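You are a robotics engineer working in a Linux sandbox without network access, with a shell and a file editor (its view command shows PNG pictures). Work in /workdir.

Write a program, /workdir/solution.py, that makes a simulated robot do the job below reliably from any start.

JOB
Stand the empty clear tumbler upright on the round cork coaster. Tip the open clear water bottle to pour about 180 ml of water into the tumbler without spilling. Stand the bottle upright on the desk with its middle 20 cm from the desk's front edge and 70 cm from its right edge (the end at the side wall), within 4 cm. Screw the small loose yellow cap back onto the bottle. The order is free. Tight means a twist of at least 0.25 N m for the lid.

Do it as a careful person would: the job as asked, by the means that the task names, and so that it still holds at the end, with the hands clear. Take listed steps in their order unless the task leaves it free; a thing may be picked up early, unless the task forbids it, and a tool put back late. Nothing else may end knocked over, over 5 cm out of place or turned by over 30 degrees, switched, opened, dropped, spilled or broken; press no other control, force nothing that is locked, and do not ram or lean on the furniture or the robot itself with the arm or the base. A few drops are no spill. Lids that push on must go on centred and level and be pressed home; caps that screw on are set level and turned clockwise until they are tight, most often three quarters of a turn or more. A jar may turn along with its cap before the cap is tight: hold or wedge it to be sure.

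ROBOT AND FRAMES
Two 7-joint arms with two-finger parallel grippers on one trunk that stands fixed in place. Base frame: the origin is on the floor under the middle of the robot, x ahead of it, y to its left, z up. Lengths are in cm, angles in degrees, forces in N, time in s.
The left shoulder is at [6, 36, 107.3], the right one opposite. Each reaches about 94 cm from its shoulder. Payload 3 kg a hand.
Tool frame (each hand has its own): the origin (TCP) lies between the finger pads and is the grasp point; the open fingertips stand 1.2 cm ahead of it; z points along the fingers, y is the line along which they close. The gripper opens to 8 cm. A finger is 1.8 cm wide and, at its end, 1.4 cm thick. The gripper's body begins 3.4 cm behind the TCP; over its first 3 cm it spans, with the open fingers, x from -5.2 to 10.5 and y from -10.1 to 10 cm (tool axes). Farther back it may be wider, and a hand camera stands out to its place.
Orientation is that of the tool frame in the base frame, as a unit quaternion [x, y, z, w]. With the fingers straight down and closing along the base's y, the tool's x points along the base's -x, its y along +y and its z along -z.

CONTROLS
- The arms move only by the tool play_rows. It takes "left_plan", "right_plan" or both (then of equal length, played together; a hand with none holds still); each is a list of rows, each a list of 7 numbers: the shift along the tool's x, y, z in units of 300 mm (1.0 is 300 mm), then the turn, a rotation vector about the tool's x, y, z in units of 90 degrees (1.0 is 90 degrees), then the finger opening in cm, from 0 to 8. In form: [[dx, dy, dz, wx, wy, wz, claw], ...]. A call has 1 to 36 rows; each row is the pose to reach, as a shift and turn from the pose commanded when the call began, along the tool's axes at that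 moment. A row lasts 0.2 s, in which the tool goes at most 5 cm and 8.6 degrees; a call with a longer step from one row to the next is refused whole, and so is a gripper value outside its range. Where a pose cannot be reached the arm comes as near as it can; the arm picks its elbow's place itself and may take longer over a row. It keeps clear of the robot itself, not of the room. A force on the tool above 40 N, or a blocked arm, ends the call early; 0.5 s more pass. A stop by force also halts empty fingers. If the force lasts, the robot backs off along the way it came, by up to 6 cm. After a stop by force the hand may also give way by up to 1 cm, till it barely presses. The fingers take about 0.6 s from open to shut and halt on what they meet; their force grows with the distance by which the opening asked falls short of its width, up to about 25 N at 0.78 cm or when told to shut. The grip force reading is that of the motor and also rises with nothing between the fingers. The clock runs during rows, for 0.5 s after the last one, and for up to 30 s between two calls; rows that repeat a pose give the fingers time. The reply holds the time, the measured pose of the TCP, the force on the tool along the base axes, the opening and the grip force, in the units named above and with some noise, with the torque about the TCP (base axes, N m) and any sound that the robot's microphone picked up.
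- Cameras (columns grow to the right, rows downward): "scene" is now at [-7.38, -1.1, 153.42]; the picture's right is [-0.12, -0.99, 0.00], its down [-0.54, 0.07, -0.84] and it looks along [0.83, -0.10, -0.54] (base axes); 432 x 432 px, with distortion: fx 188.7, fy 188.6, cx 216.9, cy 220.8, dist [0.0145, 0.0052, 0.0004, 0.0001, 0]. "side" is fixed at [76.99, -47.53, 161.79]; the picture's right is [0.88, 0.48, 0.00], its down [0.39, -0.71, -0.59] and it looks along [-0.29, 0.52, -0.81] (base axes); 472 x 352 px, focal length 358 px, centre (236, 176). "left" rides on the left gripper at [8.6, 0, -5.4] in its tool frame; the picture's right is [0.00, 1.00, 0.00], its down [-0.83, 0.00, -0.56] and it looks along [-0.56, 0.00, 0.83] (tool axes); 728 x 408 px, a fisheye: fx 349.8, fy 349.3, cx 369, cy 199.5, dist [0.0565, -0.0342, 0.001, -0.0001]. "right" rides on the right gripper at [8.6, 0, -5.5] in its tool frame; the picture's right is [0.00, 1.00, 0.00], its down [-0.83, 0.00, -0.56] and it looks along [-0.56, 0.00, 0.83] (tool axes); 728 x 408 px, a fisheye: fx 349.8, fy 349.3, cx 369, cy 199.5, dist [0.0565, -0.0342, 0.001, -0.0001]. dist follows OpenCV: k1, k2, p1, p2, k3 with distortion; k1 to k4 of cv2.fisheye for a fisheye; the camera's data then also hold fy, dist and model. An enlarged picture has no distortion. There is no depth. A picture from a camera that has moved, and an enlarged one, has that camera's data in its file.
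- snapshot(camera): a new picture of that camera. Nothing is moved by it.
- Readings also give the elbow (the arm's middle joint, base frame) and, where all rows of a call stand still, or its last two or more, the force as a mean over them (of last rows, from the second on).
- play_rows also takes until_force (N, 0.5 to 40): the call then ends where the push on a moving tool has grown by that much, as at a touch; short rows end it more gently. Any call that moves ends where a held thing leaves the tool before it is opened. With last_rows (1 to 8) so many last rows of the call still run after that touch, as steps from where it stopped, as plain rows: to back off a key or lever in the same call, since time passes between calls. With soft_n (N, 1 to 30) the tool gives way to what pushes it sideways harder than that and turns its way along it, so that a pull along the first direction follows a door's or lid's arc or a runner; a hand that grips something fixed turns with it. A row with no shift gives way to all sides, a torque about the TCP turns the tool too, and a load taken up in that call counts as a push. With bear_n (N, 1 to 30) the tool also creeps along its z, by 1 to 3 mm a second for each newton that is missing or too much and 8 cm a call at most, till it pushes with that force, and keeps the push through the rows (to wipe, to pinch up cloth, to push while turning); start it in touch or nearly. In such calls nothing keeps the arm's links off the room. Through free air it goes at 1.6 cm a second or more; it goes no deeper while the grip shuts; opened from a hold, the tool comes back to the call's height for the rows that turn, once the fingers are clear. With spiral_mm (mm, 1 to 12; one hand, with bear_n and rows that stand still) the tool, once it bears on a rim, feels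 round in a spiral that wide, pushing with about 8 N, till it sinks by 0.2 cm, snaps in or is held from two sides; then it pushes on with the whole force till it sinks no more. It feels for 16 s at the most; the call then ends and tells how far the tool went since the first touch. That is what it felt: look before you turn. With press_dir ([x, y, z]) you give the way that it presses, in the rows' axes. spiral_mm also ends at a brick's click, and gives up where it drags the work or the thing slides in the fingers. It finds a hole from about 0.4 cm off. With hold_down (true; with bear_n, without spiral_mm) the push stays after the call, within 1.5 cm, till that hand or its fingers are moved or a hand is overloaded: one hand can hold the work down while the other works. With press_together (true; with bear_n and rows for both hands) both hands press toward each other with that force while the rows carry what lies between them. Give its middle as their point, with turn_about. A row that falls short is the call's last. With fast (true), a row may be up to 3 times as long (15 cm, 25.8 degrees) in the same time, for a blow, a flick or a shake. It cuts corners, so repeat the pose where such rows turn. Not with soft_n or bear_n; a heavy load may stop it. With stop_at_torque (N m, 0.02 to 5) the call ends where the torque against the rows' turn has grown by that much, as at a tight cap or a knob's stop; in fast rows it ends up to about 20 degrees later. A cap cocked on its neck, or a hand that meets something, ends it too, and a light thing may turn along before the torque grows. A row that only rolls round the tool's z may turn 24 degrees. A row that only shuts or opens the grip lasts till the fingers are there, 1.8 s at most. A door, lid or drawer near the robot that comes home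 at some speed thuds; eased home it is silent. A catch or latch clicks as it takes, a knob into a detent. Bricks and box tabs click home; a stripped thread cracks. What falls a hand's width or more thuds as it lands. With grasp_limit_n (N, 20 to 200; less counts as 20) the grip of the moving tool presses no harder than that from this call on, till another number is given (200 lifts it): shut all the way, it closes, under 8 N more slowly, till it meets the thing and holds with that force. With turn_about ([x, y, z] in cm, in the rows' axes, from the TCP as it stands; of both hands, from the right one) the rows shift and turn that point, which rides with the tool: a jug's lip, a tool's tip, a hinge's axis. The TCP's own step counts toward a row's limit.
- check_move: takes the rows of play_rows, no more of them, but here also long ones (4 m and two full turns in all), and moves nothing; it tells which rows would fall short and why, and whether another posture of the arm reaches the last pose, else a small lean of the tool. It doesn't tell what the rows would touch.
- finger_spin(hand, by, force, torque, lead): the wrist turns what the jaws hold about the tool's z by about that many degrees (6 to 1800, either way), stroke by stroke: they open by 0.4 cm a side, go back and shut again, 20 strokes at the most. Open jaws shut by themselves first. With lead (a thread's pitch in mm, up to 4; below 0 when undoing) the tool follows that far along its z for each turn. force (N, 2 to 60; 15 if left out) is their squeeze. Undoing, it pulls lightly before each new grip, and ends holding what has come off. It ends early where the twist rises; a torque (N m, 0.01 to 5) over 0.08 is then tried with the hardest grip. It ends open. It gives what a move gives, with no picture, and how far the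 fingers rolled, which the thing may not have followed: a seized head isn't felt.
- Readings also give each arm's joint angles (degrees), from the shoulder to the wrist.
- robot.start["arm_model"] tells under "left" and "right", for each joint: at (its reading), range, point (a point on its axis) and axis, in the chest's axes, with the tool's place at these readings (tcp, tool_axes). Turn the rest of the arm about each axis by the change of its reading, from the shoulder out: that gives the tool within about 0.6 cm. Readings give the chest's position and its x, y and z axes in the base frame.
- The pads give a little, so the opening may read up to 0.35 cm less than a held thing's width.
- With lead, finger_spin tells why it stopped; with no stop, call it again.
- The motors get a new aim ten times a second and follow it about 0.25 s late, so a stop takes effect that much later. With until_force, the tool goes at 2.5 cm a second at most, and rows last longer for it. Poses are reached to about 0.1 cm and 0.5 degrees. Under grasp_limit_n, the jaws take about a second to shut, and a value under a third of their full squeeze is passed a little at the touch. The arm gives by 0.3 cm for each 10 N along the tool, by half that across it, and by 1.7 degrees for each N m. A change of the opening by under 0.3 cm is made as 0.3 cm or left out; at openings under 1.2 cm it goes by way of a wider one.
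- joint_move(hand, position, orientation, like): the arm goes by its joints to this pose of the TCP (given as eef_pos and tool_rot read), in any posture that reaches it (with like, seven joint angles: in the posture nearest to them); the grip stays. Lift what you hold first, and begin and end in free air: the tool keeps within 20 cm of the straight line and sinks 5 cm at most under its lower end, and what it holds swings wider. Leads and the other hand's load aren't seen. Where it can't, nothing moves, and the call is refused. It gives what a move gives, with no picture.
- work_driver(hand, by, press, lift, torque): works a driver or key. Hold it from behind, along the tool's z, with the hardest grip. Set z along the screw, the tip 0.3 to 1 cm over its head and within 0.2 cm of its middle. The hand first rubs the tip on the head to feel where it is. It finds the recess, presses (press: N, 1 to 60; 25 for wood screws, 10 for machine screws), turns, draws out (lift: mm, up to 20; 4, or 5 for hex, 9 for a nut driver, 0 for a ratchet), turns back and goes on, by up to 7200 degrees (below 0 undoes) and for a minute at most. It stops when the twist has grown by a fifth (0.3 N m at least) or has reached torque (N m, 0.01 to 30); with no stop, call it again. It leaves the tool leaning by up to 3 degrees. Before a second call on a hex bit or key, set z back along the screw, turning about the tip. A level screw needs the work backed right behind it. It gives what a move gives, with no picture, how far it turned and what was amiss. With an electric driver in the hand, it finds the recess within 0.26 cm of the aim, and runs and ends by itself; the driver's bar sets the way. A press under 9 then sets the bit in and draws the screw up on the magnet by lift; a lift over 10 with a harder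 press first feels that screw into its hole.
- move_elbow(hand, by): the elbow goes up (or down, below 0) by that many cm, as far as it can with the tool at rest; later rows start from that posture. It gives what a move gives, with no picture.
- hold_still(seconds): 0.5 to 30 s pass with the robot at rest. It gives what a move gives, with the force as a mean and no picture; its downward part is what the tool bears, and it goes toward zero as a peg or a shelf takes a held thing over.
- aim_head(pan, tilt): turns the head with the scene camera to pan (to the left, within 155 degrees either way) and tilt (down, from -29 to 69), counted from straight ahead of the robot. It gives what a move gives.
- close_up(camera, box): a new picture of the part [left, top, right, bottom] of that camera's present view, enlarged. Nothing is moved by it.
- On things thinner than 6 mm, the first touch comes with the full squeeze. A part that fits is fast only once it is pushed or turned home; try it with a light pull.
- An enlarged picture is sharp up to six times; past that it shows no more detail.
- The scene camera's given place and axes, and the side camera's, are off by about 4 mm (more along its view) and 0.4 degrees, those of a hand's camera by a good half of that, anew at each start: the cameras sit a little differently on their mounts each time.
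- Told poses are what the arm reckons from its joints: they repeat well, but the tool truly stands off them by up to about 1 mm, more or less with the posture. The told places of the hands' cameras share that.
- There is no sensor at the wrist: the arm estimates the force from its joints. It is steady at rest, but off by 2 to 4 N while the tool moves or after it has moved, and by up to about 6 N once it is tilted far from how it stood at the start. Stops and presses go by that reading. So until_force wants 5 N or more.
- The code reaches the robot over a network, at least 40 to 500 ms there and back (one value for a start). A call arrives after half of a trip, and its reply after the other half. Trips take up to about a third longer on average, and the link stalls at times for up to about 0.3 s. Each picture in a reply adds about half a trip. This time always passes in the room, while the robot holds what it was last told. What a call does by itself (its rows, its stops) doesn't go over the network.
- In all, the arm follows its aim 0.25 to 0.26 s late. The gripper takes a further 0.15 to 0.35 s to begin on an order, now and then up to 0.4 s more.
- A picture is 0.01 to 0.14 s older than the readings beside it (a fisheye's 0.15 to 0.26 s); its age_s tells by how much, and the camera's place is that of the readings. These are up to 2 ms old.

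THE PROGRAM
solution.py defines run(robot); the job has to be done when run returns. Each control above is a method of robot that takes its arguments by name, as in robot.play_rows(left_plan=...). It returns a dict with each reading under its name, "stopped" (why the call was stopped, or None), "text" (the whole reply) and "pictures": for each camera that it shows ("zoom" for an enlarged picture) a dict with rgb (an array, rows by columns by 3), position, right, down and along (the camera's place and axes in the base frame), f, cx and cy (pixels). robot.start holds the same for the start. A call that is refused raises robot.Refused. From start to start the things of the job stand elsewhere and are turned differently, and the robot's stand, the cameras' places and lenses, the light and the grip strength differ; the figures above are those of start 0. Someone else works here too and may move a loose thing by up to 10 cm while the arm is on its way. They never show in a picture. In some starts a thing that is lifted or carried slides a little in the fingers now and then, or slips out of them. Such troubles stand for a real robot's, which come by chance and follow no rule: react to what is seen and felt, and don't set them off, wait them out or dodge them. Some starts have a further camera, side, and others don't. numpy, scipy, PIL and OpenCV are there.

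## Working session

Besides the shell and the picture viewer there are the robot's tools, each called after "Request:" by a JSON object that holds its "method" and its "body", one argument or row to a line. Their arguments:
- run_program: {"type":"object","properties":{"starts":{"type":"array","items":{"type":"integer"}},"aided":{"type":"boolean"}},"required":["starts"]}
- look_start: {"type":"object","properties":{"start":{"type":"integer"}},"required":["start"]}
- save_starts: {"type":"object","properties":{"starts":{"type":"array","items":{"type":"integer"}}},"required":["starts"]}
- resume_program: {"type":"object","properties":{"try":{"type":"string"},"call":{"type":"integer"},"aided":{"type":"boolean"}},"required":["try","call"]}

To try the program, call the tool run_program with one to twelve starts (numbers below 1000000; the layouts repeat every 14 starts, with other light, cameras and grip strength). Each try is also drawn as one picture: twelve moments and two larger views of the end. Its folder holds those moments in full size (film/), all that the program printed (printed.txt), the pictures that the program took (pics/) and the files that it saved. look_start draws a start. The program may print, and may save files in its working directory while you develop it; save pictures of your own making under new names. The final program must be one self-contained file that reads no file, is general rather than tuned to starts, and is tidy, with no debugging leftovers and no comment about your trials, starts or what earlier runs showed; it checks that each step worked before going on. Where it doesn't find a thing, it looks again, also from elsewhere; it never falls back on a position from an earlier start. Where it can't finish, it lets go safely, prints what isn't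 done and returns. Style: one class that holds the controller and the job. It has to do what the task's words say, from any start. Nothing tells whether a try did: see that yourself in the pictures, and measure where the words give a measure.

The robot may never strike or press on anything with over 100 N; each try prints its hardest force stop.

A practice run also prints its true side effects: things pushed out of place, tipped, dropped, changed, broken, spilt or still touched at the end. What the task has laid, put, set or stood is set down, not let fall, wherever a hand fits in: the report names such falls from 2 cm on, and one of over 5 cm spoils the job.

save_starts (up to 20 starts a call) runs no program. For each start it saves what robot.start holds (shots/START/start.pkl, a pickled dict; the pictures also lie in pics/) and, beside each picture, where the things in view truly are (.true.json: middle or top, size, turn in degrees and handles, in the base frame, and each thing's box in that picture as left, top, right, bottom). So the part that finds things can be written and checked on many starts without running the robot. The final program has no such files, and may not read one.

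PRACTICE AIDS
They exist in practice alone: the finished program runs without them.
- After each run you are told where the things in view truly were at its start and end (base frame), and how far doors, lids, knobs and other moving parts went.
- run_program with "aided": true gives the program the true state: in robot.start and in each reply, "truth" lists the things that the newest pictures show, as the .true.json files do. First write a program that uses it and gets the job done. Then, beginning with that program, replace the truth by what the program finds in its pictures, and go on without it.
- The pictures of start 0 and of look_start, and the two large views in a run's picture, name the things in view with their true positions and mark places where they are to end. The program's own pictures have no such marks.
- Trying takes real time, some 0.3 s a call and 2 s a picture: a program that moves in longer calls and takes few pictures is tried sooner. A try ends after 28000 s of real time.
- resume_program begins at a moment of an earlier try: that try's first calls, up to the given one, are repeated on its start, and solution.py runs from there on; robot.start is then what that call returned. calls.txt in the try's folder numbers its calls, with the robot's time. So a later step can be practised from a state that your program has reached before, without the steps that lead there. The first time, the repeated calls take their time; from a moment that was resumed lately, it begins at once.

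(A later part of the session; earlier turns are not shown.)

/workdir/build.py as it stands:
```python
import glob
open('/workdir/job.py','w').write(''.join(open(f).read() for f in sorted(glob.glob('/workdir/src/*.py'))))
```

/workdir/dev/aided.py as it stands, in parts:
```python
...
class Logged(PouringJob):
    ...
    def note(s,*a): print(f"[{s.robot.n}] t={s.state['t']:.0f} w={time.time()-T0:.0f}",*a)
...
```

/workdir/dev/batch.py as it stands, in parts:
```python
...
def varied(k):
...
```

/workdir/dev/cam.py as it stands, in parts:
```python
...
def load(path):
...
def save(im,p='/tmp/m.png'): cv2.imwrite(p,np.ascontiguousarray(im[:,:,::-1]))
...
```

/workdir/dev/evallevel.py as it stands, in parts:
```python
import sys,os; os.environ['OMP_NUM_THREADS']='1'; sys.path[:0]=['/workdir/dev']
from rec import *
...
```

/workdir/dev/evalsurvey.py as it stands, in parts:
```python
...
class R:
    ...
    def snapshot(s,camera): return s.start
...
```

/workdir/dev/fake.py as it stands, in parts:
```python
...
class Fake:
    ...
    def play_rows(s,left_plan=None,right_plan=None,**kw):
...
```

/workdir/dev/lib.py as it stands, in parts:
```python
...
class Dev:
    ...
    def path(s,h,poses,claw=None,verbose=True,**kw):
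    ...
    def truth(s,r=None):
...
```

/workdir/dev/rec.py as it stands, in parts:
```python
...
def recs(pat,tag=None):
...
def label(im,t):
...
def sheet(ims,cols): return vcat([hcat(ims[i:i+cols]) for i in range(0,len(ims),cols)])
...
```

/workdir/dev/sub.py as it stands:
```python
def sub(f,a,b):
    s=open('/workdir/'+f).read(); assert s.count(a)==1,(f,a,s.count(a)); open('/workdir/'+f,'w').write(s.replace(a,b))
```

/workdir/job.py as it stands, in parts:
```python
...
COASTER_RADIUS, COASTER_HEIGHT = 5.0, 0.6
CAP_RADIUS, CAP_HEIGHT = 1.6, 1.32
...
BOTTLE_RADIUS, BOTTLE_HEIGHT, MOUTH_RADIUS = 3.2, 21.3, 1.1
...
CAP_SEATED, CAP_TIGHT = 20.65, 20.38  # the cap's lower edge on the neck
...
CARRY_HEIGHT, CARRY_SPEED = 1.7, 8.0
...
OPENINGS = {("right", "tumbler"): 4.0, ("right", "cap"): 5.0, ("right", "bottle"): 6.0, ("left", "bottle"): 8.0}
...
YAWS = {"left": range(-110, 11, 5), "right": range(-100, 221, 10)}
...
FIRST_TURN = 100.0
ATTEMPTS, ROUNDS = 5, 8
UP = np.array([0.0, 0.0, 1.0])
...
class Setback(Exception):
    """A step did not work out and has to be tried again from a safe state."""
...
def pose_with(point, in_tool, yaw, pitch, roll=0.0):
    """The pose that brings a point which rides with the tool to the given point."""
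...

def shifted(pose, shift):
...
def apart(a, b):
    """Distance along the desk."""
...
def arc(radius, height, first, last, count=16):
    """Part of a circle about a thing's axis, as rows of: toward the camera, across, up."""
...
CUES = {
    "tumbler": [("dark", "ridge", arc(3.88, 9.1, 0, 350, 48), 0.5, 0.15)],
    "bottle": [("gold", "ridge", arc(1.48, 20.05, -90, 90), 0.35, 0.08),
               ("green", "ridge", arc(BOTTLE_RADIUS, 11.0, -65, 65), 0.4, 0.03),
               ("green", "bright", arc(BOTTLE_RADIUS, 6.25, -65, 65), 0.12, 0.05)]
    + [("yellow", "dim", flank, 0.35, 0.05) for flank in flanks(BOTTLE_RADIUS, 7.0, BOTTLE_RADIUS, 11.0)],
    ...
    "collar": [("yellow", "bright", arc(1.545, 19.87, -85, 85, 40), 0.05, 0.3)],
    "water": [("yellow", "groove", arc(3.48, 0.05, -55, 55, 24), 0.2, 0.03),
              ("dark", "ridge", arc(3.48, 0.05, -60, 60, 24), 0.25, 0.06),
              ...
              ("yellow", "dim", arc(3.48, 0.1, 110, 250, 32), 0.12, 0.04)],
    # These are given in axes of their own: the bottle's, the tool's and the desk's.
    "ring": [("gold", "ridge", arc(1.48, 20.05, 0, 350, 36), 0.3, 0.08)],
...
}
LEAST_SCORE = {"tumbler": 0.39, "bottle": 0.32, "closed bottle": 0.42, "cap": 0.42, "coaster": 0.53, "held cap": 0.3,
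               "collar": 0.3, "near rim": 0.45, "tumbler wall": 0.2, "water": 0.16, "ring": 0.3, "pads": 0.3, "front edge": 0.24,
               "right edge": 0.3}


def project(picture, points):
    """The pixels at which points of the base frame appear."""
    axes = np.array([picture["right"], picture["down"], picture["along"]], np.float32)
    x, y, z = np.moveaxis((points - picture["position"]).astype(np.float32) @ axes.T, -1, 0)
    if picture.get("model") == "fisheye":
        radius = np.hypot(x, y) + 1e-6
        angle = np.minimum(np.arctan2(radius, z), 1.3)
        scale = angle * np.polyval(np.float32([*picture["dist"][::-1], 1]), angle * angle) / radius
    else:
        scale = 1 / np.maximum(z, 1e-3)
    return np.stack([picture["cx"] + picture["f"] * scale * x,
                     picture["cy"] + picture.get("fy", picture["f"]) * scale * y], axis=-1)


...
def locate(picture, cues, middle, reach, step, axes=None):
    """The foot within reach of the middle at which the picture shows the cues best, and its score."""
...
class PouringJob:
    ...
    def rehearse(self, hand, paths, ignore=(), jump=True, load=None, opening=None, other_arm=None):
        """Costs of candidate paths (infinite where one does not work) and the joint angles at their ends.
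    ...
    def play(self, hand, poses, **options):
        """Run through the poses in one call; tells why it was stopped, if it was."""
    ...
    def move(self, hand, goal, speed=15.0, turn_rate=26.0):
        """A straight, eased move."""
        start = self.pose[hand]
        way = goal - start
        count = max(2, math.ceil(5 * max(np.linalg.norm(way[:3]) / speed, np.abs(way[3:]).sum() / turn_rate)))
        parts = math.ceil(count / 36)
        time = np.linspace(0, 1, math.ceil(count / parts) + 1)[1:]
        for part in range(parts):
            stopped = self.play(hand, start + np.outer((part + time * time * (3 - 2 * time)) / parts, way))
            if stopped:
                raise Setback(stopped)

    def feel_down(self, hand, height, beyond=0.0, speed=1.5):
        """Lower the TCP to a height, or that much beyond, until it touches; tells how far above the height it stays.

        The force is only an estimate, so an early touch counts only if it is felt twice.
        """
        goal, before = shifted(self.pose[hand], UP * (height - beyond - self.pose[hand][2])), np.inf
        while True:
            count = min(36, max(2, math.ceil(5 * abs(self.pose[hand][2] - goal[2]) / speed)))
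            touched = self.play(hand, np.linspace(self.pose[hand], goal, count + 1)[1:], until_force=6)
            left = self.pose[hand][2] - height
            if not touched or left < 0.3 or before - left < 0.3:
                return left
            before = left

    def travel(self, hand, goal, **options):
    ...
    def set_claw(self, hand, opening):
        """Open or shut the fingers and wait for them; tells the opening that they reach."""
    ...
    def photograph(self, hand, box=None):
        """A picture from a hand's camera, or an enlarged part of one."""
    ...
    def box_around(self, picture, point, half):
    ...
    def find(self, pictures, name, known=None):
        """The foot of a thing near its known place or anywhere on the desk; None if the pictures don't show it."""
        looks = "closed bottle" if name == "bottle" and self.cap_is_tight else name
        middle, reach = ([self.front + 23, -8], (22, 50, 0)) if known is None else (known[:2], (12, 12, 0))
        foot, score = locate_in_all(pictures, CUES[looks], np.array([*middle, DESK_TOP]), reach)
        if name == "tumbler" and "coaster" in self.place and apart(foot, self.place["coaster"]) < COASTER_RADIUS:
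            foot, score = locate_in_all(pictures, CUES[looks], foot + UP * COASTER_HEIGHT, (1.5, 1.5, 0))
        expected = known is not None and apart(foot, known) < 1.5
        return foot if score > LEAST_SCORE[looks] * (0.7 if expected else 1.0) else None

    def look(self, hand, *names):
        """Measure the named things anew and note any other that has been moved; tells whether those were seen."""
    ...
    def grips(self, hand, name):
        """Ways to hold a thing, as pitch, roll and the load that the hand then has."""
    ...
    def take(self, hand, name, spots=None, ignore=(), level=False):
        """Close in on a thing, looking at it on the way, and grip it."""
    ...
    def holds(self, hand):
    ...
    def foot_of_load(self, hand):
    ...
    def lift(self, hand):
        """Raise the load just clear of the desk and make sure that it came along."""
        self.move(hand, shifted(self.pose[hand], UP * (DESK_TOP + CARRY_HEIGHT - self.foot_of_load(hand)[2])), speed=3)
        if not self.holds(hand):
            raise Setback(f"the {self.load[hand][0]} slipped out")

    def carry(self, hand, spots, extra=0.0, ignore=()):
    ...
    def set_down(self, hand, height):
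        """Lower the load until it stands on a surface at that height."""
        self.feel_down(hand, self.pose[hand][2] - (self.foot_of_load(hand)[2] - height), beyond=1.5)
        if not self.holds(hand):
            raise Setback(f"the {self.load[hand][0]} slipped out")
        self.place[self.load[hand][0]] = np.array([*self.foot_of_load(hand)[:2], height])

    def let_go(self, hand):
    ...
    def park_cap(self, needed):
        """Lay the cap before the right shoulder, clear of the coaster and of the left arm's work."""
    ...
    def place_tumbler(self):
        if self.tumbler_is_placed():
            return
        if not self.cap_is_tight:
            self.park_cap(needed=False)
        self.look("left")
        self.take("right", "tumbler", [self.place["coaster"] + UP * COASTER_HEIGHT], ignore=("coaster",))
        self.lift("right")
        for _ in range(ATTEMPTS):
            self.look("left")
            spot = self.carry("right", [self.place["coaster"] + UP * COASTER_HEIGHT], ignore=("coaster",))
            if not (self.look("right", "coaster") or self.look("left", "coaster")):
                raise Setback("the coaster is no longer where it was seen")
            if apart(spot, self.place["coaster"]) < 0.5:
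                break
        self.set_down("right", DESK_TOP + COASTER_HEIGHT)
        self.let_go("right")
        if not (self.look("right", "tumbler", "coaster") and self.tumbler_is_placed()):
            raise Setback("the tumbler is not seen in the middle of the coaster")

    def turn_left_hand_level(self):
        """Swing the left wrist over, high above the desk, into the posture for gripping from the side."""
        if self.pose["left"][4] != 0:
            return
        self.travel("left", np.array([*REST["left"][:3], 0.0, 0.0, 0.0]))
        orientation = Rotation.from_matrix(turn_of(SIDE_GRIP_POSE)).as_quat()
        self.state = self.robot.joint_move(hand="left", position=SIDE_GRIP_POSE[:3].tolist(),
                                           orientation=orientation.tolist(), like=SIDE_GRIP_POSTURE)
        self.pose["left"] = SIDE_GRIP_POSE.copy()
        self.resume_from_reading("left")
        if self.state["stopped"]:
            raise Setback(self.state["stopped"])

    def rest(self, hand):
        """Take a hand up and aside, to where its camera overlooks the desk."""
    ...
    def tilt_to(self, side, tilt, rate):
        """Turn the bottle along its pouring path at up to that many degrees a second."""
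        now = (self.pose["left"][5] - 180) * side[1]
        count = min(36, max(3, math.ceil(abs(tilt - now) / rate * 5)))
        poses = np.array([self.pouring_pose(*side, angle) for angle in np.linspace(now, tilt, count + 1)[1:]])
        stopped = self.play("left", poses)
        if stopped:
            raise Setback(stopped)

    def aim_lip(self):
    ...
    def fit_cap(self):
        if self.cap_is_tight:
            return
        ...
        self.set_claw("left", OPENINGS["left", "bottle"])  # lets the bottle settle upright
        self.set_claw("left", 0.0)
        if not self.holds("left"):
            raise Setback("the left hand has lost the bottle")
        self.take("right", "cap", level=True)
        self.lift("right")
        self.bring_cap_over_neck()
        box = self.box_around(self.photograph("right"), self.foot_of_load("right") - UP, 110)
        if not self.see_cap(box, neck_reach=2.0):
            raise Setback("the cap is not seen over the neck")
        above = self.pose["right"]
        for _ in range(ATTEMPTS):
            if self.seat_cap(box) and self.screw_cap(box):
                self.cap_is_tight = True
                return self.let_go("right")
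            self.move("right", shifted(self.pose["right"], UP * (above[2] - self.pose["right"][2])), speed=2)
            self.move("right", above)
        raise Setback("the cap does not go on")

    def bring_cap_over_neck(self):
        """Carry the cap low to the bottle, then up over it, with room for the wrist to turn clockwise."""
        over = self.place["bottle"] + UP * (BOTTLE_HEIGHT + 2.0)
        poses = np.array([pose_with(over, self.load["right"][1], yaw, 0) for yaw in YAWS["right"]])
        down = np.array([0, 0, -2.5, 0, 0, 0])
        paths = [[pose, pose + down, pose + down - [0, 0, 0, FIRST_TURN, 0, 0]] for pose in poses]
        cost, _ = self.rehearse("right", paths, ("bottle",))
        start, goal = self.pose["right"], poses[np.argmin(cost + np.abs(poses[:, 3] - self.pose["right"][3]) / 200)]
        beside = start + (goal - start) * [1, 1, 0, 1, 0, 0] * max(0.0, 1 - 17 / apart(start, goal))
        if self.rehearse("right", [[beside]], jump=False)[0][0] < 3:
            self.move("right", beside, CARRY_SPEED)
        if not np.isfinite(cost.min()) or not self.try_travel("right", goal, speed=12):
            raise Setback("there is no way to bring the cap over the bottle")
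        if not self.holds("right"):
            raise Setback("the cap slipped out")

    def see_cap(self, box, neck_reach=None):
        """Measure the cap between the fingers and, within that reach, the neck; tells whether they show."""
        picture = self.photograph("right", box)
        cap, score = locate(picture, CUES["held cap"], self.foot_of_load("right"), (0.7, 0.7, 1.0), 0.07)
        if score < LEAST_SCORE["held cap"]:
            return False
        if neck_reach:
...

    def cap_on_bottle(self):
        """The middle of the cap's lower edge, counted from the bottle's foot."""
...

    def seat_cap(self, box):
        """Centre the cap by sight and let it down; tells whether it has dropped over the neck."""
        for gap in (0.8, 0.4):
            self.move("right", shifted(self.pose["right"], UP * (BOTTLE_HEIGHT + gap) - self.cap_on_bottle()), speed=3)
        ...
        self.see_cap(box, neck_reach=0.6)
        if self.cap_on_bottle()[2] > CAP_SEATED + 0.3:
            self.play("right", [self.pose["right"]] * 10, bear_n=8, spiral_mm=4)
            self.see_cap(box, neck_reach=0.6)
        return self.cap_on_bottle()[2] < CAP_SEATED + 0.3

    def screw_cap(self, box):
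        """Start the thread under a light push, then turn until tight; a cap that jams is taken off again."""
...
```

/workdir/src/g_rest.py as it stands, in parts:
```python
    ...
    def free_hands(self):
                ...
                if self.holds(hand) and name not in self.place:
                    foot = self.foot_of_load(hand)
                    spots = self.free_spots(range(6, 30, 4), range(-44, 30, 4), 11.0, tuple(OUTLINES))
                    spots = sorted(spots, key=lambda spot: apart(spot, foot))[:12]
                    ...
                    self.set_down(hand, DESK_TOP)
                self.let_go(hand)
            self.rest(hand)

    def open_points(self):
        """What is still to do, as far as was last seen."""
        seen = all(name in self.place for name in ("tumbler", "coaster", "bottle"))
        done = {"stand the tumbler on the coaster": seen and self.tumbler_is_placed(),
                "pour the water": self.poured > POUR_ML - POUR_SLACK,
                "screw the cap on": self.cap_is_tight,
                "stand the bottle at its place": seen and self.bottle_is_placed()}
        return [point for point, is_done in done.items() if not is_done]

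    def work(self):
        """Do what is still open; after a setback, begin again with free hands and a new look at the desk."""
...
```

```bash
cd /workdir && python - <<'E'
import sys; sys.path[:0]=['/workdir/dev']
from sub import sub
s=open('src/b_vision.py').read()
a=s.index('    "water": ['); b=s.index('    # These are given')
s=s[:a]+'''    "water": [("green", "bright", arc(3.48, -0.1, -60, 60, 24), 0.12, 0.012),
              ("green", "dim", arc(3.48, 0.16, -60, 60, 24), 0.12, 0.012),
              ("green", "bright", arc(3.48, 0.18, 110, 250, 24), 0.12, 0.012)],
'''+s[b:]
a=s.index('LEAST_SCORE = '); b=s.index('\n\ndef project')
s=s[:a]+'''LEAST_SCORE = {"tumbler": 0.39, "bottle": 0.32, "closed bottle": 0.42, "cap": 0.42, "coaster": 0.53, "held cap": 0.3,
               "collar": 0.3, "near rim": 0.45, "tumbler wall": 0.2, "water": 0.26, "ring": 0.3, "pads": 0.3,
               "front edge": 0.24, "right edge": 0.3}
'''+s[b:]
open('src/b_vision.py','w').write(s)
sub('src/d_look.py','''        if name == "tumbler" and "coaster" in self.place and apart(foot, self.place["coaster"]) < COASTER_RADIUS:''',
'''        if name in ("tumbler", "cap") and apart(foot, self.place.get("coaster", np.zeros(3))) < COASTER_RADIUS:''')
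sub('src/c_control.py','''            if stopped:
                raise Setback(stopped)

    def feel_down''','''            self.check(hand, stopped)

    def check(self, hand, stopped=None):
        """Make sure that a move ran to its end and that shut fingers still hold their load."""
        if self.load[hand] and not self.claw[hand] and not self.holds(hand):
            raise Setback(f"the {self.load[hand][0]} slipped out")
        if stopped:
            raise Setback(stopped)

    def feel_down''')
sub('src/c_control.py','''            stopped = self.play(hand, start + np.outer((part + time * time * (3 - 2 * time)) / parts, way))
            self.check(hand, stopped)
''','''            self.check(hand, self.play(hand, start + np.outer((part + time * time * (3 - 2 * time)) / parts, way)))
''')
sub('src/c_control.py','''            left = self.pose[hand][2] - height
''','''            self.check(hand)
            left = self.pose[hand][2] - height
''')
sub('src/e_handle.py','''        """Raise the load just clear of the desk and make sure that it came along."""''','''        """Raise the load just clear of the desk."""''')
sub('src/e_handle.py''','''speed=3)
        if not self.holds(hand):
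            raise Setback(f"the {self.load[hand][0]} slipped out")
''','''speed=3)
''')
sub('src/e_handle.py''','''beyond=1.5)
        if not self.holds(hand):
            raise Setback(f"the {self.load[hand][0]} slipped out")
''','''beyond=1.5)
''')
sub('src/f_job.py','''        stopped = self.play("left", poses)
        if stopped:
            raise Setback(stopped)
''','''        self.check("left", self.play("left", poses))
''')
sub('src/f_job.py','''            self.park_cap(needed=False)
        self.look("left")''','''            self.park_cap(needed=apart(self.place["cap"], self.place["coaster"]) < COASTER_RADIUS + CAP_RADIUS)
        self.look("left")''')
sub('src/f_job.py','''        if self.state["stopped"]:
            raise Setback(self.state["stopped"])
''','''        self.check("left", self.state["stopped"])
''')
s=open('src/g_rest.py').read()
a=s.index('        self.set_claw("left", 0.0)'); b=s.index('    def see_cap')
s=s[:a]+'''        self.set_claw("left", 0.0)
        self.check("left")
        self.take("right", "cap", level=True)
        self.lift("right")
        box = self.box_around(self.photograph("right"), self.foot_of_load("right") - UP, 110)
        above = self.pose_over_neck()
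        for attempt in range(ATTEMPTS):
            try:
                if not attempt:
                    self.bring_cap_to(above)
                if (self.cap_is_seated() or self.seat_cap(box)) and self.screw_cap(box):
                    self.cap_is_tight = True
                    return self.let_go("right")
                self.rise_to(above)
            except Setback:
                if self.holds("right") or apart(self.pose["right"], above) > BOTTLE_RADIUS:
                    raise
                self.take_cap_from_neck(box, above)
        self.rise_to(above)
        raise Setback("the cap does not go on")

    def pose_over_neck(self):
        """Where the cap hovers over the bottle, with room for the wrist to turn clockwise."""
        over = self.place["bottle"] + UP * (BOTTLE_HEIGHT + 2.0)
        poses = np.array([pose_with(over, self.load["right"][1], yaw, 0) for yaw in YAWS["right"]])
        down = np.array([0, 0, -2.5, 0, 0, 0])
        paths = [[pose, pose + down, pose + down - [0, 0, 0, FIRST_TURN, 0, 0]] for pose in poses]
        cost, _ = self.rehearse("right", paths, ("bottle",))
        if not np.isfinite(cost.min()):
            raise Setback("the right hand can't get over the bottle")
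        return poses[np.argmin(cost + np.abs(poses[:, 3] - self.pose["right"][3]) / 200)]

    def bring_cap_to(self, above):
        """Carry the cap low toward the bottle, then up over it."""
        start = self.pose["right"]
        beside = start + (above - start) * [1, 1, 0, 1, 0, 0] * max(0.0, 1 - 17 / apart(start, above))
        if self.rehearse("right", [[beside]], jump=False)[0][0] < 3:
            self.move("right", beside, CARRY_SPEED)
        self.travel("right", above, speed=12)

    def rise_to(self, above):
        self.move("right", shifted(self.pose["right"], UP * (above[2] - self.pose["right"][2])), speed=2)
        self.move("right", above)

    def take_cap_from_neck(self, box, above):
        """Grip a cap again that has slipped out of the fingers and stayed on the bottle."""
        self.set_claw("right", OPENINGS["right", "cap"])
        self.rise_to(above)
        mouth = self.place["bottle"] + UP * BOTTLE_HEIGHT
        cap, score = locate(self.photograph("right", box), CUES["held cap"], mouth, (1.3, 1.3, 0.7), 0.1)
        if score < LEAST_SCORE["held cap"]:
            raise Setback("the cap has fallen off the bottle")
        self.load["right"] = self.grips("right", "cap")[0][2]
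        grip = pose_with(cap, self.load["right"][1], above[3], 0)
        self.move("right", shifted(grip, UP * (above[2] - grip[2])))
        self.feel_down("right", grip[2])
        self.set_claw("right", 0.0)
        self.check("right")

'''+s[b:]
open('src/g_rest.py','w').write(s)
sub('src/g_rest.py','''    def seat_cap(self, box):
        """Centre the cap by sight and let it down; tells whether it has dropped over the neck."""
''','''    def cap_is_seated(self):
        return self.cap_on_bottle()[2] < CAP_SEATED + 0.3

    def seat_cap(self, box):
        """Centre the cap by sight and let it down; tells whether it has dropped over the neck."""
        if not self.see_cap(box, neck_reach=2.0):
            raise Setback("the cap is not seen over the neck")
''')
sub('src/g_rest.py','''        if self.cap_on_bottle()[2] > CAP_SEATED + 0.3:
            self.play("right", [self.pose["right"]] * 10, bear_n=8, spiral_mm=4)
            self.see_cap(box, neck_reach=0.6)
        return self.cap_on_bottle()[2] < CAP_SEATED + 0.3
''','''        if not self.cap_is_seated():
            self.play("right", [self.pose["right"]] * 10, bear_n=8, spiral_mm=4)
            self.see_cap(box, neck_reach=0.6)
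        return self.cap_is_seated()
''')
E
python build.py; grep -n "def holds" -A4 job.py; sed -n '/def fit_cap/,/def pose_over_neck/p' job.py
```

```text
734:    def holds(self, hand):
735-        name = self.load[hand][0]
736-        low, high = GRIPPED[hand, name]
737-        return low < self.state[hand + "_opening"] < high
738-
    def fit_cap(self):
        if self.cap_is_tight:
            return
        self.park_cap(needed=True)
        if not self.load["left"]:
            self.turn_left_hand_level()
            self.take("left", "bottle")
            self.lift("left")
            self.stand_bottle_for_capping()
        self.set_claw("left", OPENINGS["left", "bottle"])  # lets the bottle settle upright
        self.set_claw("left", 0.0)
        self.check("left")
        self.take("right", "cap", level=True)
        self.lift("right")
        box = self.box_around(self.photograph("right"), self.foot_of_load("right") - UP, 110)
        above = self.pose_over_neck()
        for attempt in range(ATTEMPTS):
            try:
                if not attempt:
                    self.bring_cap_to(above)
                if (self.cap_is_seated() or self.seat_cap(box)) and self.screw_cap(box):
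                    self.cap_is_tight = True
                    return self.let_go("right")
                self.rise_to(above)
            except Setback:
                if self.holds("right") or apart(self.pose["right"], above) > BOTTLE_RADIUS:
                    raise
                self.take_cap_from_neck(box, above)
        self.rise_to(above)
        raise Setback("the cap does not go on")

    def pose_over_neck(self):
```

```bash
cd /workdir && python - <<'E'
import sys; sys.path[:0]=['/workdir/dev']
from sub import sub
sub('src/g_rest.py','''                    self.cap_is_tight = True
                    return self.let_go("right")
                self.rise_to(above)
''','''                    break
                self.rise_to(above)
''')
sub('src/g_rest.py','''        self.rise_to(above)
        raise Setback("the cap does not go on")
''','''        else:
            raise Setback("the cap does not go on")
        self.cap_is_tight = True
        self.let_go("right")
''')
sub('src/g_rest.py','''                    foot = self.foot_of_load(hand)
                    spots''','''                    self.rise_clear(hand)
                    foot = self.foot_of_load(hand)
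                    spots''')
sub('src/g_rest.py','''                self.let_go(hand)
            self.rest(hand)
''','''                self.let_go(hand)
            self.rise_clear(hand)
            self.rest(hand)

    def rise_clear(self, hand):
        """Go straight up out of a tight place, as far as it takes."""
        poses = [shifted(self.pose[hand], UP * up) for up in range(0, 24, 2)]
        clear = np.argmax(np.isfinite(self.rehearse(hand, [[pose] for pose in poses])[0]))
        if clear:
            self.move(hand, poses[clear], speed=5)
''')
E
python build.py; cat >> dev/aided.py <<'E'
class Weighing(Seeing):
    def weigh(s):
        """left hand holds the standing bottle"""
        p=s.pose['left'].copy(); F=[]
        for claw in (0.,8.):
            if claw: s.set_claw('left',claw)
            s.move('left',shifted(p,UP*1.7),speed=3); r=s.robot.hold_still(seconds=4); F.append(r['left_wrist_force'])
            s.move('left',shifted(p,UP*.15),speed=3)
        s.move('left',p,speed=3); s.set_claw('left',0.); s.note('WEIGH',np.array(F[0])-F[1],F)
    def take(s,hand,name,*a,**k):
        super().take(hand,name,*a,**k)
        if hand=='left' and not s.poured: s.weigh()
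    def stand_bottle_for_capping(s):
        super().stand_bottle_for_capping(); s.set_claw('left',8.); s.set_claw('left',0.); s.weigh()
class Dropping(Seeing):
    """no pour; lets the cap go at several moments"""
    def __init__(s,robot,plan): super().__init__(robot); s.poured=180; s.plan=list(plan)
    def drop(s):
        s.state=s.robot.play_rows(right_plan=[[0,0,0,0,0,0,4.]]*4+[[0,0,0,0,0,0,0]]*6); s.robot.tag='dropped'; r=s.robot.snapshot(camera='right')
        s.note('DROP',s.plan.pop(0),s.pose['right'],s.state['right_opening'],{k:v for k,v in s.robot.truth['lid'].items() if k in('centre','tilt')},s.place['bottle'])
    def place_tumbler(s): pass
    def open_points(s): return [p for p in super().open_points() if 'tumbler' not in p]
    def seat_cap(s,box):
        if s.plan and s.plan[0][0]=='neck':
            _,off,h=s.plan[0]; s.see_cap(box,2.0); s.move('right',shifted(s.pose['right'],np.array([off*.7,-off*.7,21.3+h])-s.cap_on_bottle())); s.drop(); s.check('right')
        return super().seat_cap(box)
    def take_cap_from_neck(s,box,above):
        super().take_cap_from_neck(box,above); s.note('RETAKEN',s.cap_on_bottle(),s.state['right_opening'])
E
cat > solution.py <<'E'
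import sys; sys.path.insert(0,'/workdir/dev')
import aided
def run(robot): aided.Dropping(robot,[('neck',.2,2.0),('neck',.7,2.0),('neck',0.,1.3),('neck',1.3,2.0),('neck',2.5,2.0)]).work()
E
python dev/batch.py 0 14
```

```text
failed 0 of 14
```

Request:
{"method": "run_program", "body": {
  "starts": [100,101,103,106],
  "aided": true
}}

```text
start 100: the program ran to its end; ended at 157 s after 100 calls; force stops 0; side effects: none; picture: runs/022_start100/film.png
truly, at the start (base frame, cm): tumbler middle [71.8, -17.4, 79.6], turned -133.0 degrees; coaster top [84.5, -4.3, 75.6], turned -90.0 degrees; water bottle middle [77.4, 10.4, 85.6], turned -93.0 degrees; desk top [105.5, -2.0, 75.0], turned -90.0 degrees
truly, at the end (base frame, cm): tumbler middle [71.8, -17.4, 79.6], turned -133.0 degrees; coaster top [84.5, -4.3, 75.6], turned -90.0 degrees; water bottle middle [68.5, 10.1, 85.6], turned -98.0 degrees; desk top [105.5, -2.0, 75.0], turned -90.0 degrees; lid middle [68.9, 9.8, 96.4], turned -96.0 degrees
truly, parts that move: desk left drawer slides from 0 (shut) to 380 (open) mm: 0 at the start, 0 to 0 on the way, 0 at the end; desk right drawer slides from 0 (shut) to 380 (open) mm: 0 at the start, 0 to 0 on the way, 0 at the end
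], 'cap': [73.0, -12.0]} err {'coaster': (-0.3, 0.0, 0.0), 'tumbler': (-0.2, -0.1, 0.0), 'bottle': (-0.2, 0.0, 0.0), 'cap': (4.1, -21.8, -19.6)} goal [ 82.65 -13.75] [-0.35  0.25]
Setback: the right hand can't get at the cap
[76] t=132 w=216 survey {'coaster': [84.3, -4.3], 'tumbler': [71.6, -17.5], 'bottle': [68.3, 10.1], 'cap': [72.9, -12.1]} err {'coaster': (-0.2, -0.0, 0.0), 'tumbler': (-0.2, -0.1, 0.0), 'bottle': (-0.2, 0.0, 0.0), 'cap': (4.0, -21.9, -19.6)} goal [ 82.65 -13.75] [-0.35  0.25]
Setback: the right hand can't get at the cap
[80] t=136 w=227 survey {'coaster': [84.2, -4.3], 'tumbler': [71.6, -17.5], 'bottle': [68.3, 10.1], 'cap': [72.9, -12.1]} err {'coaster': (-0.3, -0.0, 0.0), 'tumbler': (-0.2, -0.1, 0.0), 'bottle': (-0.2, 0.0, 0.0), 'cap': (4.0, -21.9, -19.6)} goal [ 82.65 -13.75] [-0.35  0.25]
Setback: the right hand can't get at the cap
[84] t=140 w=239 survey {'coaster': [84.2, -4.3], 'tumbler': [71.6, -17.5], 'bottle': [68.3, 10.1], 'cap': [72.9, -12.1]} err {'coaster': (-0.3, -0.0, 0.0), 'tumbler': (-0.2, -0.1, 0.0), 'bottle': (-0.2, 0.0, 0.0), 'cap': (4.0, -21.9, -19.6)} goal [ 82.65 -13.75] [-0.35  0.25]
Setback: the right hand can't get at the cap
[88] t=144 w=250 survey {'coaster': [84.2, -4.3], 'tumbler': [71.6, -17.5], 'bottle': [68.3, 10.1], 'cap': [72.9, -12.1]} err {'coaster': (-0.3, -0.0, 0.0), 'tumbler': (-0.2, -0.1, 0.0), 'bottle': (-0.2, 0.0, 0.0), 'cap': (4.0, -21.9, -19.6)} goal [ 82.65 -13.75] [-0.35  0.25]
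Setback: the right hand can't get at the cap
[92] t=148 w=262 survey {'coaster': [84.2, -4.3], 'tumbler': [71.6, -17.5], 'bottle': [68.3, 10.1], 'cap': [73.0, -12.1]} err {'coaster': (-0.3, -0.0, 0.0), 'tumbler': (-0.2, -0.1, 0.0), 'bottle': (-0.2, 0.0, 0.0), 'cap': (4.1, -21.9, -19.6)} goal [ 82.65 -13.75] [-0.35  0.25]
Setback: the right hand can't get at the cap
[96] t=153 w=274 survey {'coaster': [84.2, -4.3], 'tumbler': [71.6, -17.5], 'bottle': [68.3, 10.1], 'cap': [72.9, -12.1]} err {'coaster': (-0.3, -0.0, 0.0), 'tumbler': (-0.2, -0.1, 0.0), 'bottle': (-0.2, 0.0, 0.0), 'cap': (4.0, -21.9, -19.6)} goal [ 82.65 -13.75] [-0.35  0.25]
Setback: the right hand can't get at the cap
[100] t=157 w=284 survey {'coaster': [84.2, -4.3], 'tumbler': [71.6, -17.5], 'bottle': [68.3, 10.1], 'cap': [73.0, -12.1]} err {'coaster': (-0.3, -0.0, 0.0), 'tumbler': (-0.2, -0.1, 0.0), 'bottle': (-0.2, 0.0, 0.0), 'cap': (4.1, -21.9, -19.6)} goal [ 82.65 -13.75] [-0.35  0.25]
Not done: screw the cap on, stand the bottle at its place

start 101: the program ran to its end; ended at 403 s after 186 calls; force stops 0; side effects: bottle/cap is still touched; picture: runs/022_start101/film.png
truly, at the start (base frame, cm): tumbler middle [74.9, -25.1, 79.6], turned -39.0 degrees; coaster top [64.9, -11.9, 75.6], turned 80.0 degrees; water bottle middle [91.1, 12.5, 85.6], turned 125.0 degrees; desk top [100.5, -2.0, 75.0], turned -90.0 degrees
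truly, at the end (base frame, cm): tumbler middle [74.9, -25.1, 79.6], turned -39.0 degrees; coaster top [64.9, -11.9, 75.6], turned 80.0 degrees; water bottle middle [67.9, 10.0, 85.6], turned 108.0 degrees; desk top [100.5, -2.0, 75.0], turned -90.0 degrees; lid middle [60.7, 38.6, 118.5], turned 87.0 degrees; coaster middle [64.9, -11.9, 75.3], turned 80.0 degrees
truly, parts that move: desk left drawer slides from 0 (shut) to 380 (open) mm: 0 at the start, 0 to 0 on the way, 0 at the end; desk right drawer slides from 0 (shut) to 380 (open) mm: 0 at the start, 0 to 0 on the way, 0 at the end; hand vacuum power button slides from 0 (shut) to 2 (open) mm: -0 at the start, -0 to -0 on the way, -0 at the end
[8] t=13 w=23 survey {'coaster': [64.6, -12.0], 'tumbler': [74.8, -25.2], 'cap': [69.0, 0.9], 'bottle': [91.1, 12.6]} err {'coaster': (-0.3, -0.1, 0.0), 'tumbler': (-0.1, -0.1, 0.0), 'cap': (-0.0, -0.1, 0.0), 'bottle': (-0.0, 0.1, 0.0)} goal [ 77.9  -13.85] [-0.1   0.15]
[11] t=19 w=30 look right ('cap',) True {'cap': (-0.0, -0.1, 0.0)}
[13] t=21 w=33 look right ('cap',) True {'cap': (-0.0, -0.0, 0.0)}
[16] t=27 w=39 took right cap [68.97  0.97 76.35 30.    0.    0.  ] 3.08
[21] t=38 w=55 down right [ 65.95 -35.9   75.09] 3.06
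[29] t=51 w=71 look left ('bottle',) True {'bottle': (0.0, 0.0, 0.0)}
[31] t=53 w=74 look left ('bottle',) True {'bottle': (0.0, 0.0, 0.0)}
[34] t=58 w=80 took left bottle [ 90.76  12.7   83.   -30.    90.   180.  ] 6.02
[38] t=67 w=95 down left [67.93 10.06 75.05] 6.01
[43] t=74 w=106 look right ('cap',) True {'cap': (-0.0, -0.0, 0.0)}
[45] t=75 w=110 look right ('cap',) True {'cap': (0.0, -0.0, 0.0)}
[48] t=81 w=118 took right cap [ 66.04 -35.9   76.35  30.     0.     0.  ] 3.06
[53] t=89 w=141 cap True [ 0.35 -0.3  23.52] true (array([ 0.1 ,  0.  , 22.94]), 0, 0) load [ 0.14 -0.01  1.53]
[56] t=94 w=150 DROP ('neck', 0.2, 2.0) [ 67.71  10.23  99.44 130.     0.     0.  ] 0.0 {'centre': [67.6, 10.2, 96.4], 'tilt': 27} [67.74 10.27 74.54]
[63] t=104 w=168 RETAKEN [ 0.72 -1.14 21.76] 2.83
[64] t=104 w=170 cap True [ 0.76 -1.12 21.17] true (array([-0.3 ,  0.2 , 20.74]), 27, 0) load [-0.09 -0.01  1.92]
  [66] ['heard: thud']
[67] t=108 w=181 DROP ('neck', 0.7, 2.0) [ 68.18   9.76  99.8  130.     0.     0.  ] 0.0 {'centre': [62.8, 15.4, 85.6], 'tilt': 177} [67.64 10.33 74.56]
Setback: the cap slipped out
Setback: nowhere to be seen: cap
Setback: nowhere to be seen: cap
Setback: nowhere to be seen: cap
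Setback: nowhere to be seen: cap
Setback: nowhere to be seen: cap
Setback: nowhere to be seen: cap
Setback: nowhere to be seen: cap
Setback: nowhere to be seen: cap
Not done: screw the cap on, stand the bottle at its place

start 103: the program ran to its end; ended at 155 s after 101 calls; force stops 0; side effects: none; picture: runs/022_start103/film.png
truly, at the start (base frame, cm): tumbler middle [69.0, -11.7, 79.6], turned 35.0 degrees; coaster top [79.5, 0.9, 75.6], turned -90.0 degrees; water bottle middle [74.9, 14.0, 85.6], turned 95.0 degrees; desk top [100.5, 3.0, 75.0], turned -90.0 degrees
truly, at the end (base frame, cm): tumbler middle [69.0, -11.7, 79.6], turned 35.0 degrees; coaster top [79.5, 0.9, 75.6], turned -90.0 degrees; water bottle middle [67.6, 10.3, 85.6], turned 93.0 degrees; desk top [100.5, 3.0, 75.0], turned -90.0 degrees; lid middle [67.9, 9.8, 96.4], turned -91.0 degrees
truly, parts that move: desk left drawer slides from 0 (shut) to 380 (open) mm: 0 at the start, 0 to 0 on the way, 0 at the end; desk right drawer slides from 0 (shut) to 380 (open) mm: 0 at the start, 0 to 0 on the way, 0 at the end; hand vacuum power button slides from 0 (shut) to 2 (open) mm: -0 at the start, -0 to -0 on the way, -0 at the end
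: [79.6, 1.1], 'tumbler': [69.1, -11.6], 'bottle': [67.7, 10.5], 'cap': [73.9, -10.4]} err {'coaster': (0.1, 0.2, 0.0), 'tumbler': (0.1, 0.1, 0.0), 'bottle': (0.1, 0.2, 0.0), 'cap': (6.0, -20.2, -19.6)} goal [77.95 -9.05] [-0.05 -0.05]
Setback: the right hand can't get at the cap
[77] t=128 w=226 survey {'coaster': [79.5, 1.0], 'tumbler': [69.1, -11.7], 'bottle': [67.7, 10.5], 'cap': [73.8, -10.4]} err {'coaster': (0.0, 0.1, 0.0), 'tumbler': (0.1, 0.0, 0.0), 'bottle': (0.1, 0.2, 0.0), 'cap': (5.9, -20.2, -19.6)} goal [77.95 -9.05] [-0.05 -0.05]
Setback: the right hand can't get at the cap
[81] t=133 w=238 survey {'coaster': [79.5, 1.0], 'tumbler': [69.1, -11.7], 'bottle': [67.7, 10.5], 'cap': [73.8, -10.4]} err {'coaster': (0.0, 0.1, 0.0), 'tumbler': (0.1, 0.0, 0.0), 'bottle': (0.1, 0.2, 0.0), 'cap': (5.9, -20.2, -19.6)} goal [77.95 -9.05] [-0.05 -0.05]
Setback: the right hand can't get at the cap
[85] t=137 w=250 survey {'coaster': [79.5, 1.0], 'tumbler': [69.1, -11.7], 'bottle': [67.7, 10.5], 'cap': [73.9, -10.3]} err {'coaster': (0.0, 0.1, 0.0), 'tumbler': (0.1, 0.0, 0.0), 'bottle': (0.1, 0.2, 0.0), 'cap': (6.0, -20.1, -19.6)} goal [77.95 -9.05] [-0.05 -0.05]
Setback: the right hand can't get at the cap
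[89] t=142 w=262 survey {'coaster': [79.5, 1.0], 'tumbler': [69.1, -11.7], 'bottle': [67.7, 10.5], 'cap': [73.8, -10.4]} err {'coaster': (0.0, 0.1, 0.0), 'tumbler': (0.1, 0.0, 0.0), 'bottle': (0.1, 0.2, 0.0), 'cap': (5.9, -20.2, -19.6)} goal [77.95 -9.05] [-0.05 -0.05]
Setback: the right hand can't get at the cap
[93] t=146 w=274 survey {'coaster': [79.6, 1.0], 'tumbler': [69.1, -11.7], 'bottle': [67.7, 10.5], 'cap': [73.8, -10.4]} err {'coaster': (0.1, 0.1, 0.0), 'tumbler': (0.1, 0.0, 0.0), 'bottle': (0.1, 0.2, 0.0), 'cap': (5.9, -20.2, -19.6)} goal [77.95 -9.05] [-0.05 -0.05]
Setback: the right hand can't get at the cap
[97] t=151 w=284 survey {'coaster': [79.5, 1.0], 'tumbler': [69.1, -11.7], 'bottle': [67.6, 10.5], 'cap': [73.8, -10.4]} err {'coaster': (0.0, 0.1, 0.0), 'tumbler': (0.1, 0.0, 0.0), 'bottle': (0.0, 0.2, 0.0), 'cap': (5.9, -20.2, -19.6)} goal [77.95 -9.05] [-0.05 -0.05]
Setback: the right hand can't get at the cap
[101] t=155 w=296 survey {'coaster': [79.5, 1.0], 'tumbler': [69.1, -11.7], 'bottle': [67.7, 10.5], 'cap': [73.8, -10.3]} err {'coaster': (0.0, 0.1, 0.0), 'tumbler': (0.1, 0.0, 0.0), 'bottle': (0.1, 0.2, 0.0), 'cap': (5.9, -20.1, -19.6)} goal [77.95 -9.05] [-0.05 -0.05]
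Not done: screw the cap on, stand the bottle at its place

start 106: the program ran to its end; ended at 400 s after 168 calls; force stops 0; side effects: bottle/cap on the floor; picture: runs/022_start106/film.png
truly, at the start (base frame, cm): tumbler middle [80.1, -18.6, 79.6], turned -71.0 degrees; coaster top [76.7, 8.0, 75.6], turned -90.0 degrees; water bottle middle [75.7, 23.0, 85.6], turned -90.0 degrees; desk top [100.5, 8.0, 75.0], turned -90.0 degrees; lid middle [66.2, 13.0, 75.6], turned -90.0 degrees; coaster middle [76.7, 8.0, 75.3], turned -90.0 degrees
truly, at the end (base frame, cm): tumbler middle [80.1, -18.6, 79.6], turned -71.0 degrees; coaster top [76.7, 8.0, 75.6], turned -90.0 degrees; water bottle middle [63.7, 14.3, 85.6], turned -90.0 degrees; desk top [100.5, 8.0, 75.0], turned -90.0 degrees
truly, parts that move: desk left drawer slides from 0 (shut) to 380 (open) mm: 0 at the start, 0 to 0 on the way, 0 at the end; desk right drawer slides from 0 (shut) to 380 (open) mm: 0 at the start, 0 to 0 on the way, 0 at the end; hand vacuum power button slides from 0 (shut) to 2 (open) mm: -0 at the start, -0 to -0 on the way, -0 at the end; desk fan speed dial turns from 0 (shut) to 120 (open) degrees: 0 at the start, 0 to 0 on the way, 0 at the end
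[6] t=7 w=14 survey {'coaster': [76.4, 7.9], 'tumbler': [79.9, -18.8], 'bottle': [75.5, 23.0], 'cap': [66.2, 12.9]} err {'coaster': (-0.3, -0.1, 0.0), 'tumbler': (-0.2, -0.2, 0.0), 'bottle': (-0.2, -0.0, 0.0)} goal [77.86 -4.31] [-0.14 -0.31]
[9] t=17 w=25 look right ('cap',) True {'cap': (-0.0, -0.0, 0.0)}
[11] t=19 w=28 look right ('cap',) True {'cap': (0.1, -0.0, 0.0)}
[14] t=25 w=33 took right cap [66.28 12.97 76.35 10.    0.    0.  ] 3.06
[19] t=38 w=54 down right [ 71.98 -36.01  75.01] 3.06
[27] t=52 w=70 look left ('bottle',) True {'bottle': (0.1, -0.4, 0.0)}
[29] t=54 w=74 look left ('bottle',) True {'bottle': (0.1, -0.4, 0.0)}
[32] t=60 w=80 took left bottle [ 75.52  22.83  83.   -45.    90.   180.  ] 5.91
[35] t=66 w=91 down left [63.95 14.   74.95] 5.91
[40] t=74 w=104 look right ('cap',) True {'cap': (-0.0, -0.1, 0.0)}
[42] t=76 w=109 look right ('cap',) True {'cap': (0.0, -0.1, 0.0)}
[45] t=82 w=118 took right cap [ 71.95 -36.05  76.35  10.     0.     0.  ] 3.06
[50] t=91 w=145 cap True [ 0.2  -0.17 23.25] true (array([ 0.2 , -0.3 , 23.44]), 0, 0) load [-0.01 -0.08  1.25]
  [52] ['heard: thud, thud']
[53] t=96 w=156 DROP ('neck', 0.2, 2.0) [63.91 14.05 99.68 50.    0.    0.  ] 0.0 {'centre': [63.9, 14.0, 99.1], 'tilt': 0} [63.74 14.14 75.31]
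Setback: the cap has fallen off the bottle
Setback: nowhere to be seen: cap
Setback: nowhere to be seen: cap
Setback: nowhere to be seen: cap
Setback: nowhere to be seen: cap
Setback: nowhere to be seen: cap
Setback: nowhere to be seen: cap
Setback: nowhere to be seen: cap
Setback: nowhere to be seen: cap
Not done: screw the cap on, stand the bottle at its place
```

```bash
cd /workdir && for s in 100 103; do grep -v "survey\|can't get" runs/022_start$s/printed.txt | tail -12 | cut -c1-220; done; cat > /tmp/a.py <<'E'
import sys; sys.path[:0]=['/workdir/dev']
from rec import *
ims=[]
for s in (100,101,103,106):
    R=recs(f'022_start{s}',lambda t:t.split(' ')[0] in('see_cap','take_cap_from_neck'))[:4]
    ims+=[label(cv2.resize(d['pic']['rgb'],(330,330)),f"{s} {d['n']} {d['tag'][:8]}") for d in R]+[np.zeros((330,330,3),np.uint8)]*(4-len(R))
save(sheet(ims,4),'/tmp/o.png')
E
python /tmp/a.py
```

```text
[19] t=39 w=53 down right [ 76.68 -36.    74.95] 3.1
[27] t=52 w=69 look left ('bottle',) True {'bottle': (0.1, -0.2, 0.0)}
[29] t=55 w=72 look left ('bottle',) True {'bottle': (0.1, -0.1, 0.0)}
[32] t=60 w=78 took left bottle [ 77.17  10.51  83.   -35.    90.   180.  ] 6.12
[35] t=65 w=87 down left [68.72  9.96 75.  ] 6.12
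[40] t=72 w=98 look right ('cap',) True {'cap': (0.1, -0.1, 0.0)}
[42] t=74 w=102 look right ('cap',) True {'cap': (0.2, -0.1, 0.0)}
[45] t=79 w=111 took right cap [ 76.88 -36.01  76.35  50.     0.     0.  ] 3.1
[50] t=88 w=133 cap True [ 0.24 -0.08 23.13] true (array([ 0.1 , -0.2 , 23.24]), 0, 0) load [ 0.05 -0.05  1.27]
[53] t=93 w=142 DROP ('neck', 0.2, 2.0) [68.6   9.87 99.86 50.    0.    0.  ] 0.0 {'centre': [68.7, 9.8, 96.4], 'tilt': 26} [68.52  9.95 75.25]
Setback: the cap slipped out
Not done: screw the cap on, stand the bottle at its place
[19] t=38 w=55 down right [ 72.01 -36.01  75.  ] 3.06
[27] t=51 w=70 look left ('bottle',) True {'bottle': (0.3, -0.3, 0.0)}
[29] t=53 w=75 look left ('bottle',) True {'bottle': (0.2, -0.3, 0.0)}
[32] t=59 w=80 took left bottle [ 74.81  13.94  83.   -45.    90.   180.  ] 5.94
[35] t=64 w=89 down left [67.94  9.94 75.02] 5.94
[40] t=71 w=102 look right ('cap',) True {'cap': (0.0, -0.1, 0.0)}
[42] t=72 w=106 look right ('cap',) True {'cap': (0.0, -0.1, 0.0)}
[45] t=78 w=115 took right cap [ 72.01 -36.05  76.35  40.     0.     0.  ] 3.06
[50] t=87 w=138 cap True [ 0.45 -0.14 23.05] true (array([ 0.5 , -0.2 , 23.24]), 0, 0) load [-0.08 -0.01  1.36]
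[53] t=92 w=148 DROP ('neck', 0.2, 2.0) [67.62  9.92 99.91 50.    0.    0.  ] 0.0 {'centre': [67.8, 9.9, 96.4], 'tilt': 26} [67.62 10.15 75.16]
Setback: the cap slipped out
Not done: screw the cap on, stand the bottle at its place
```

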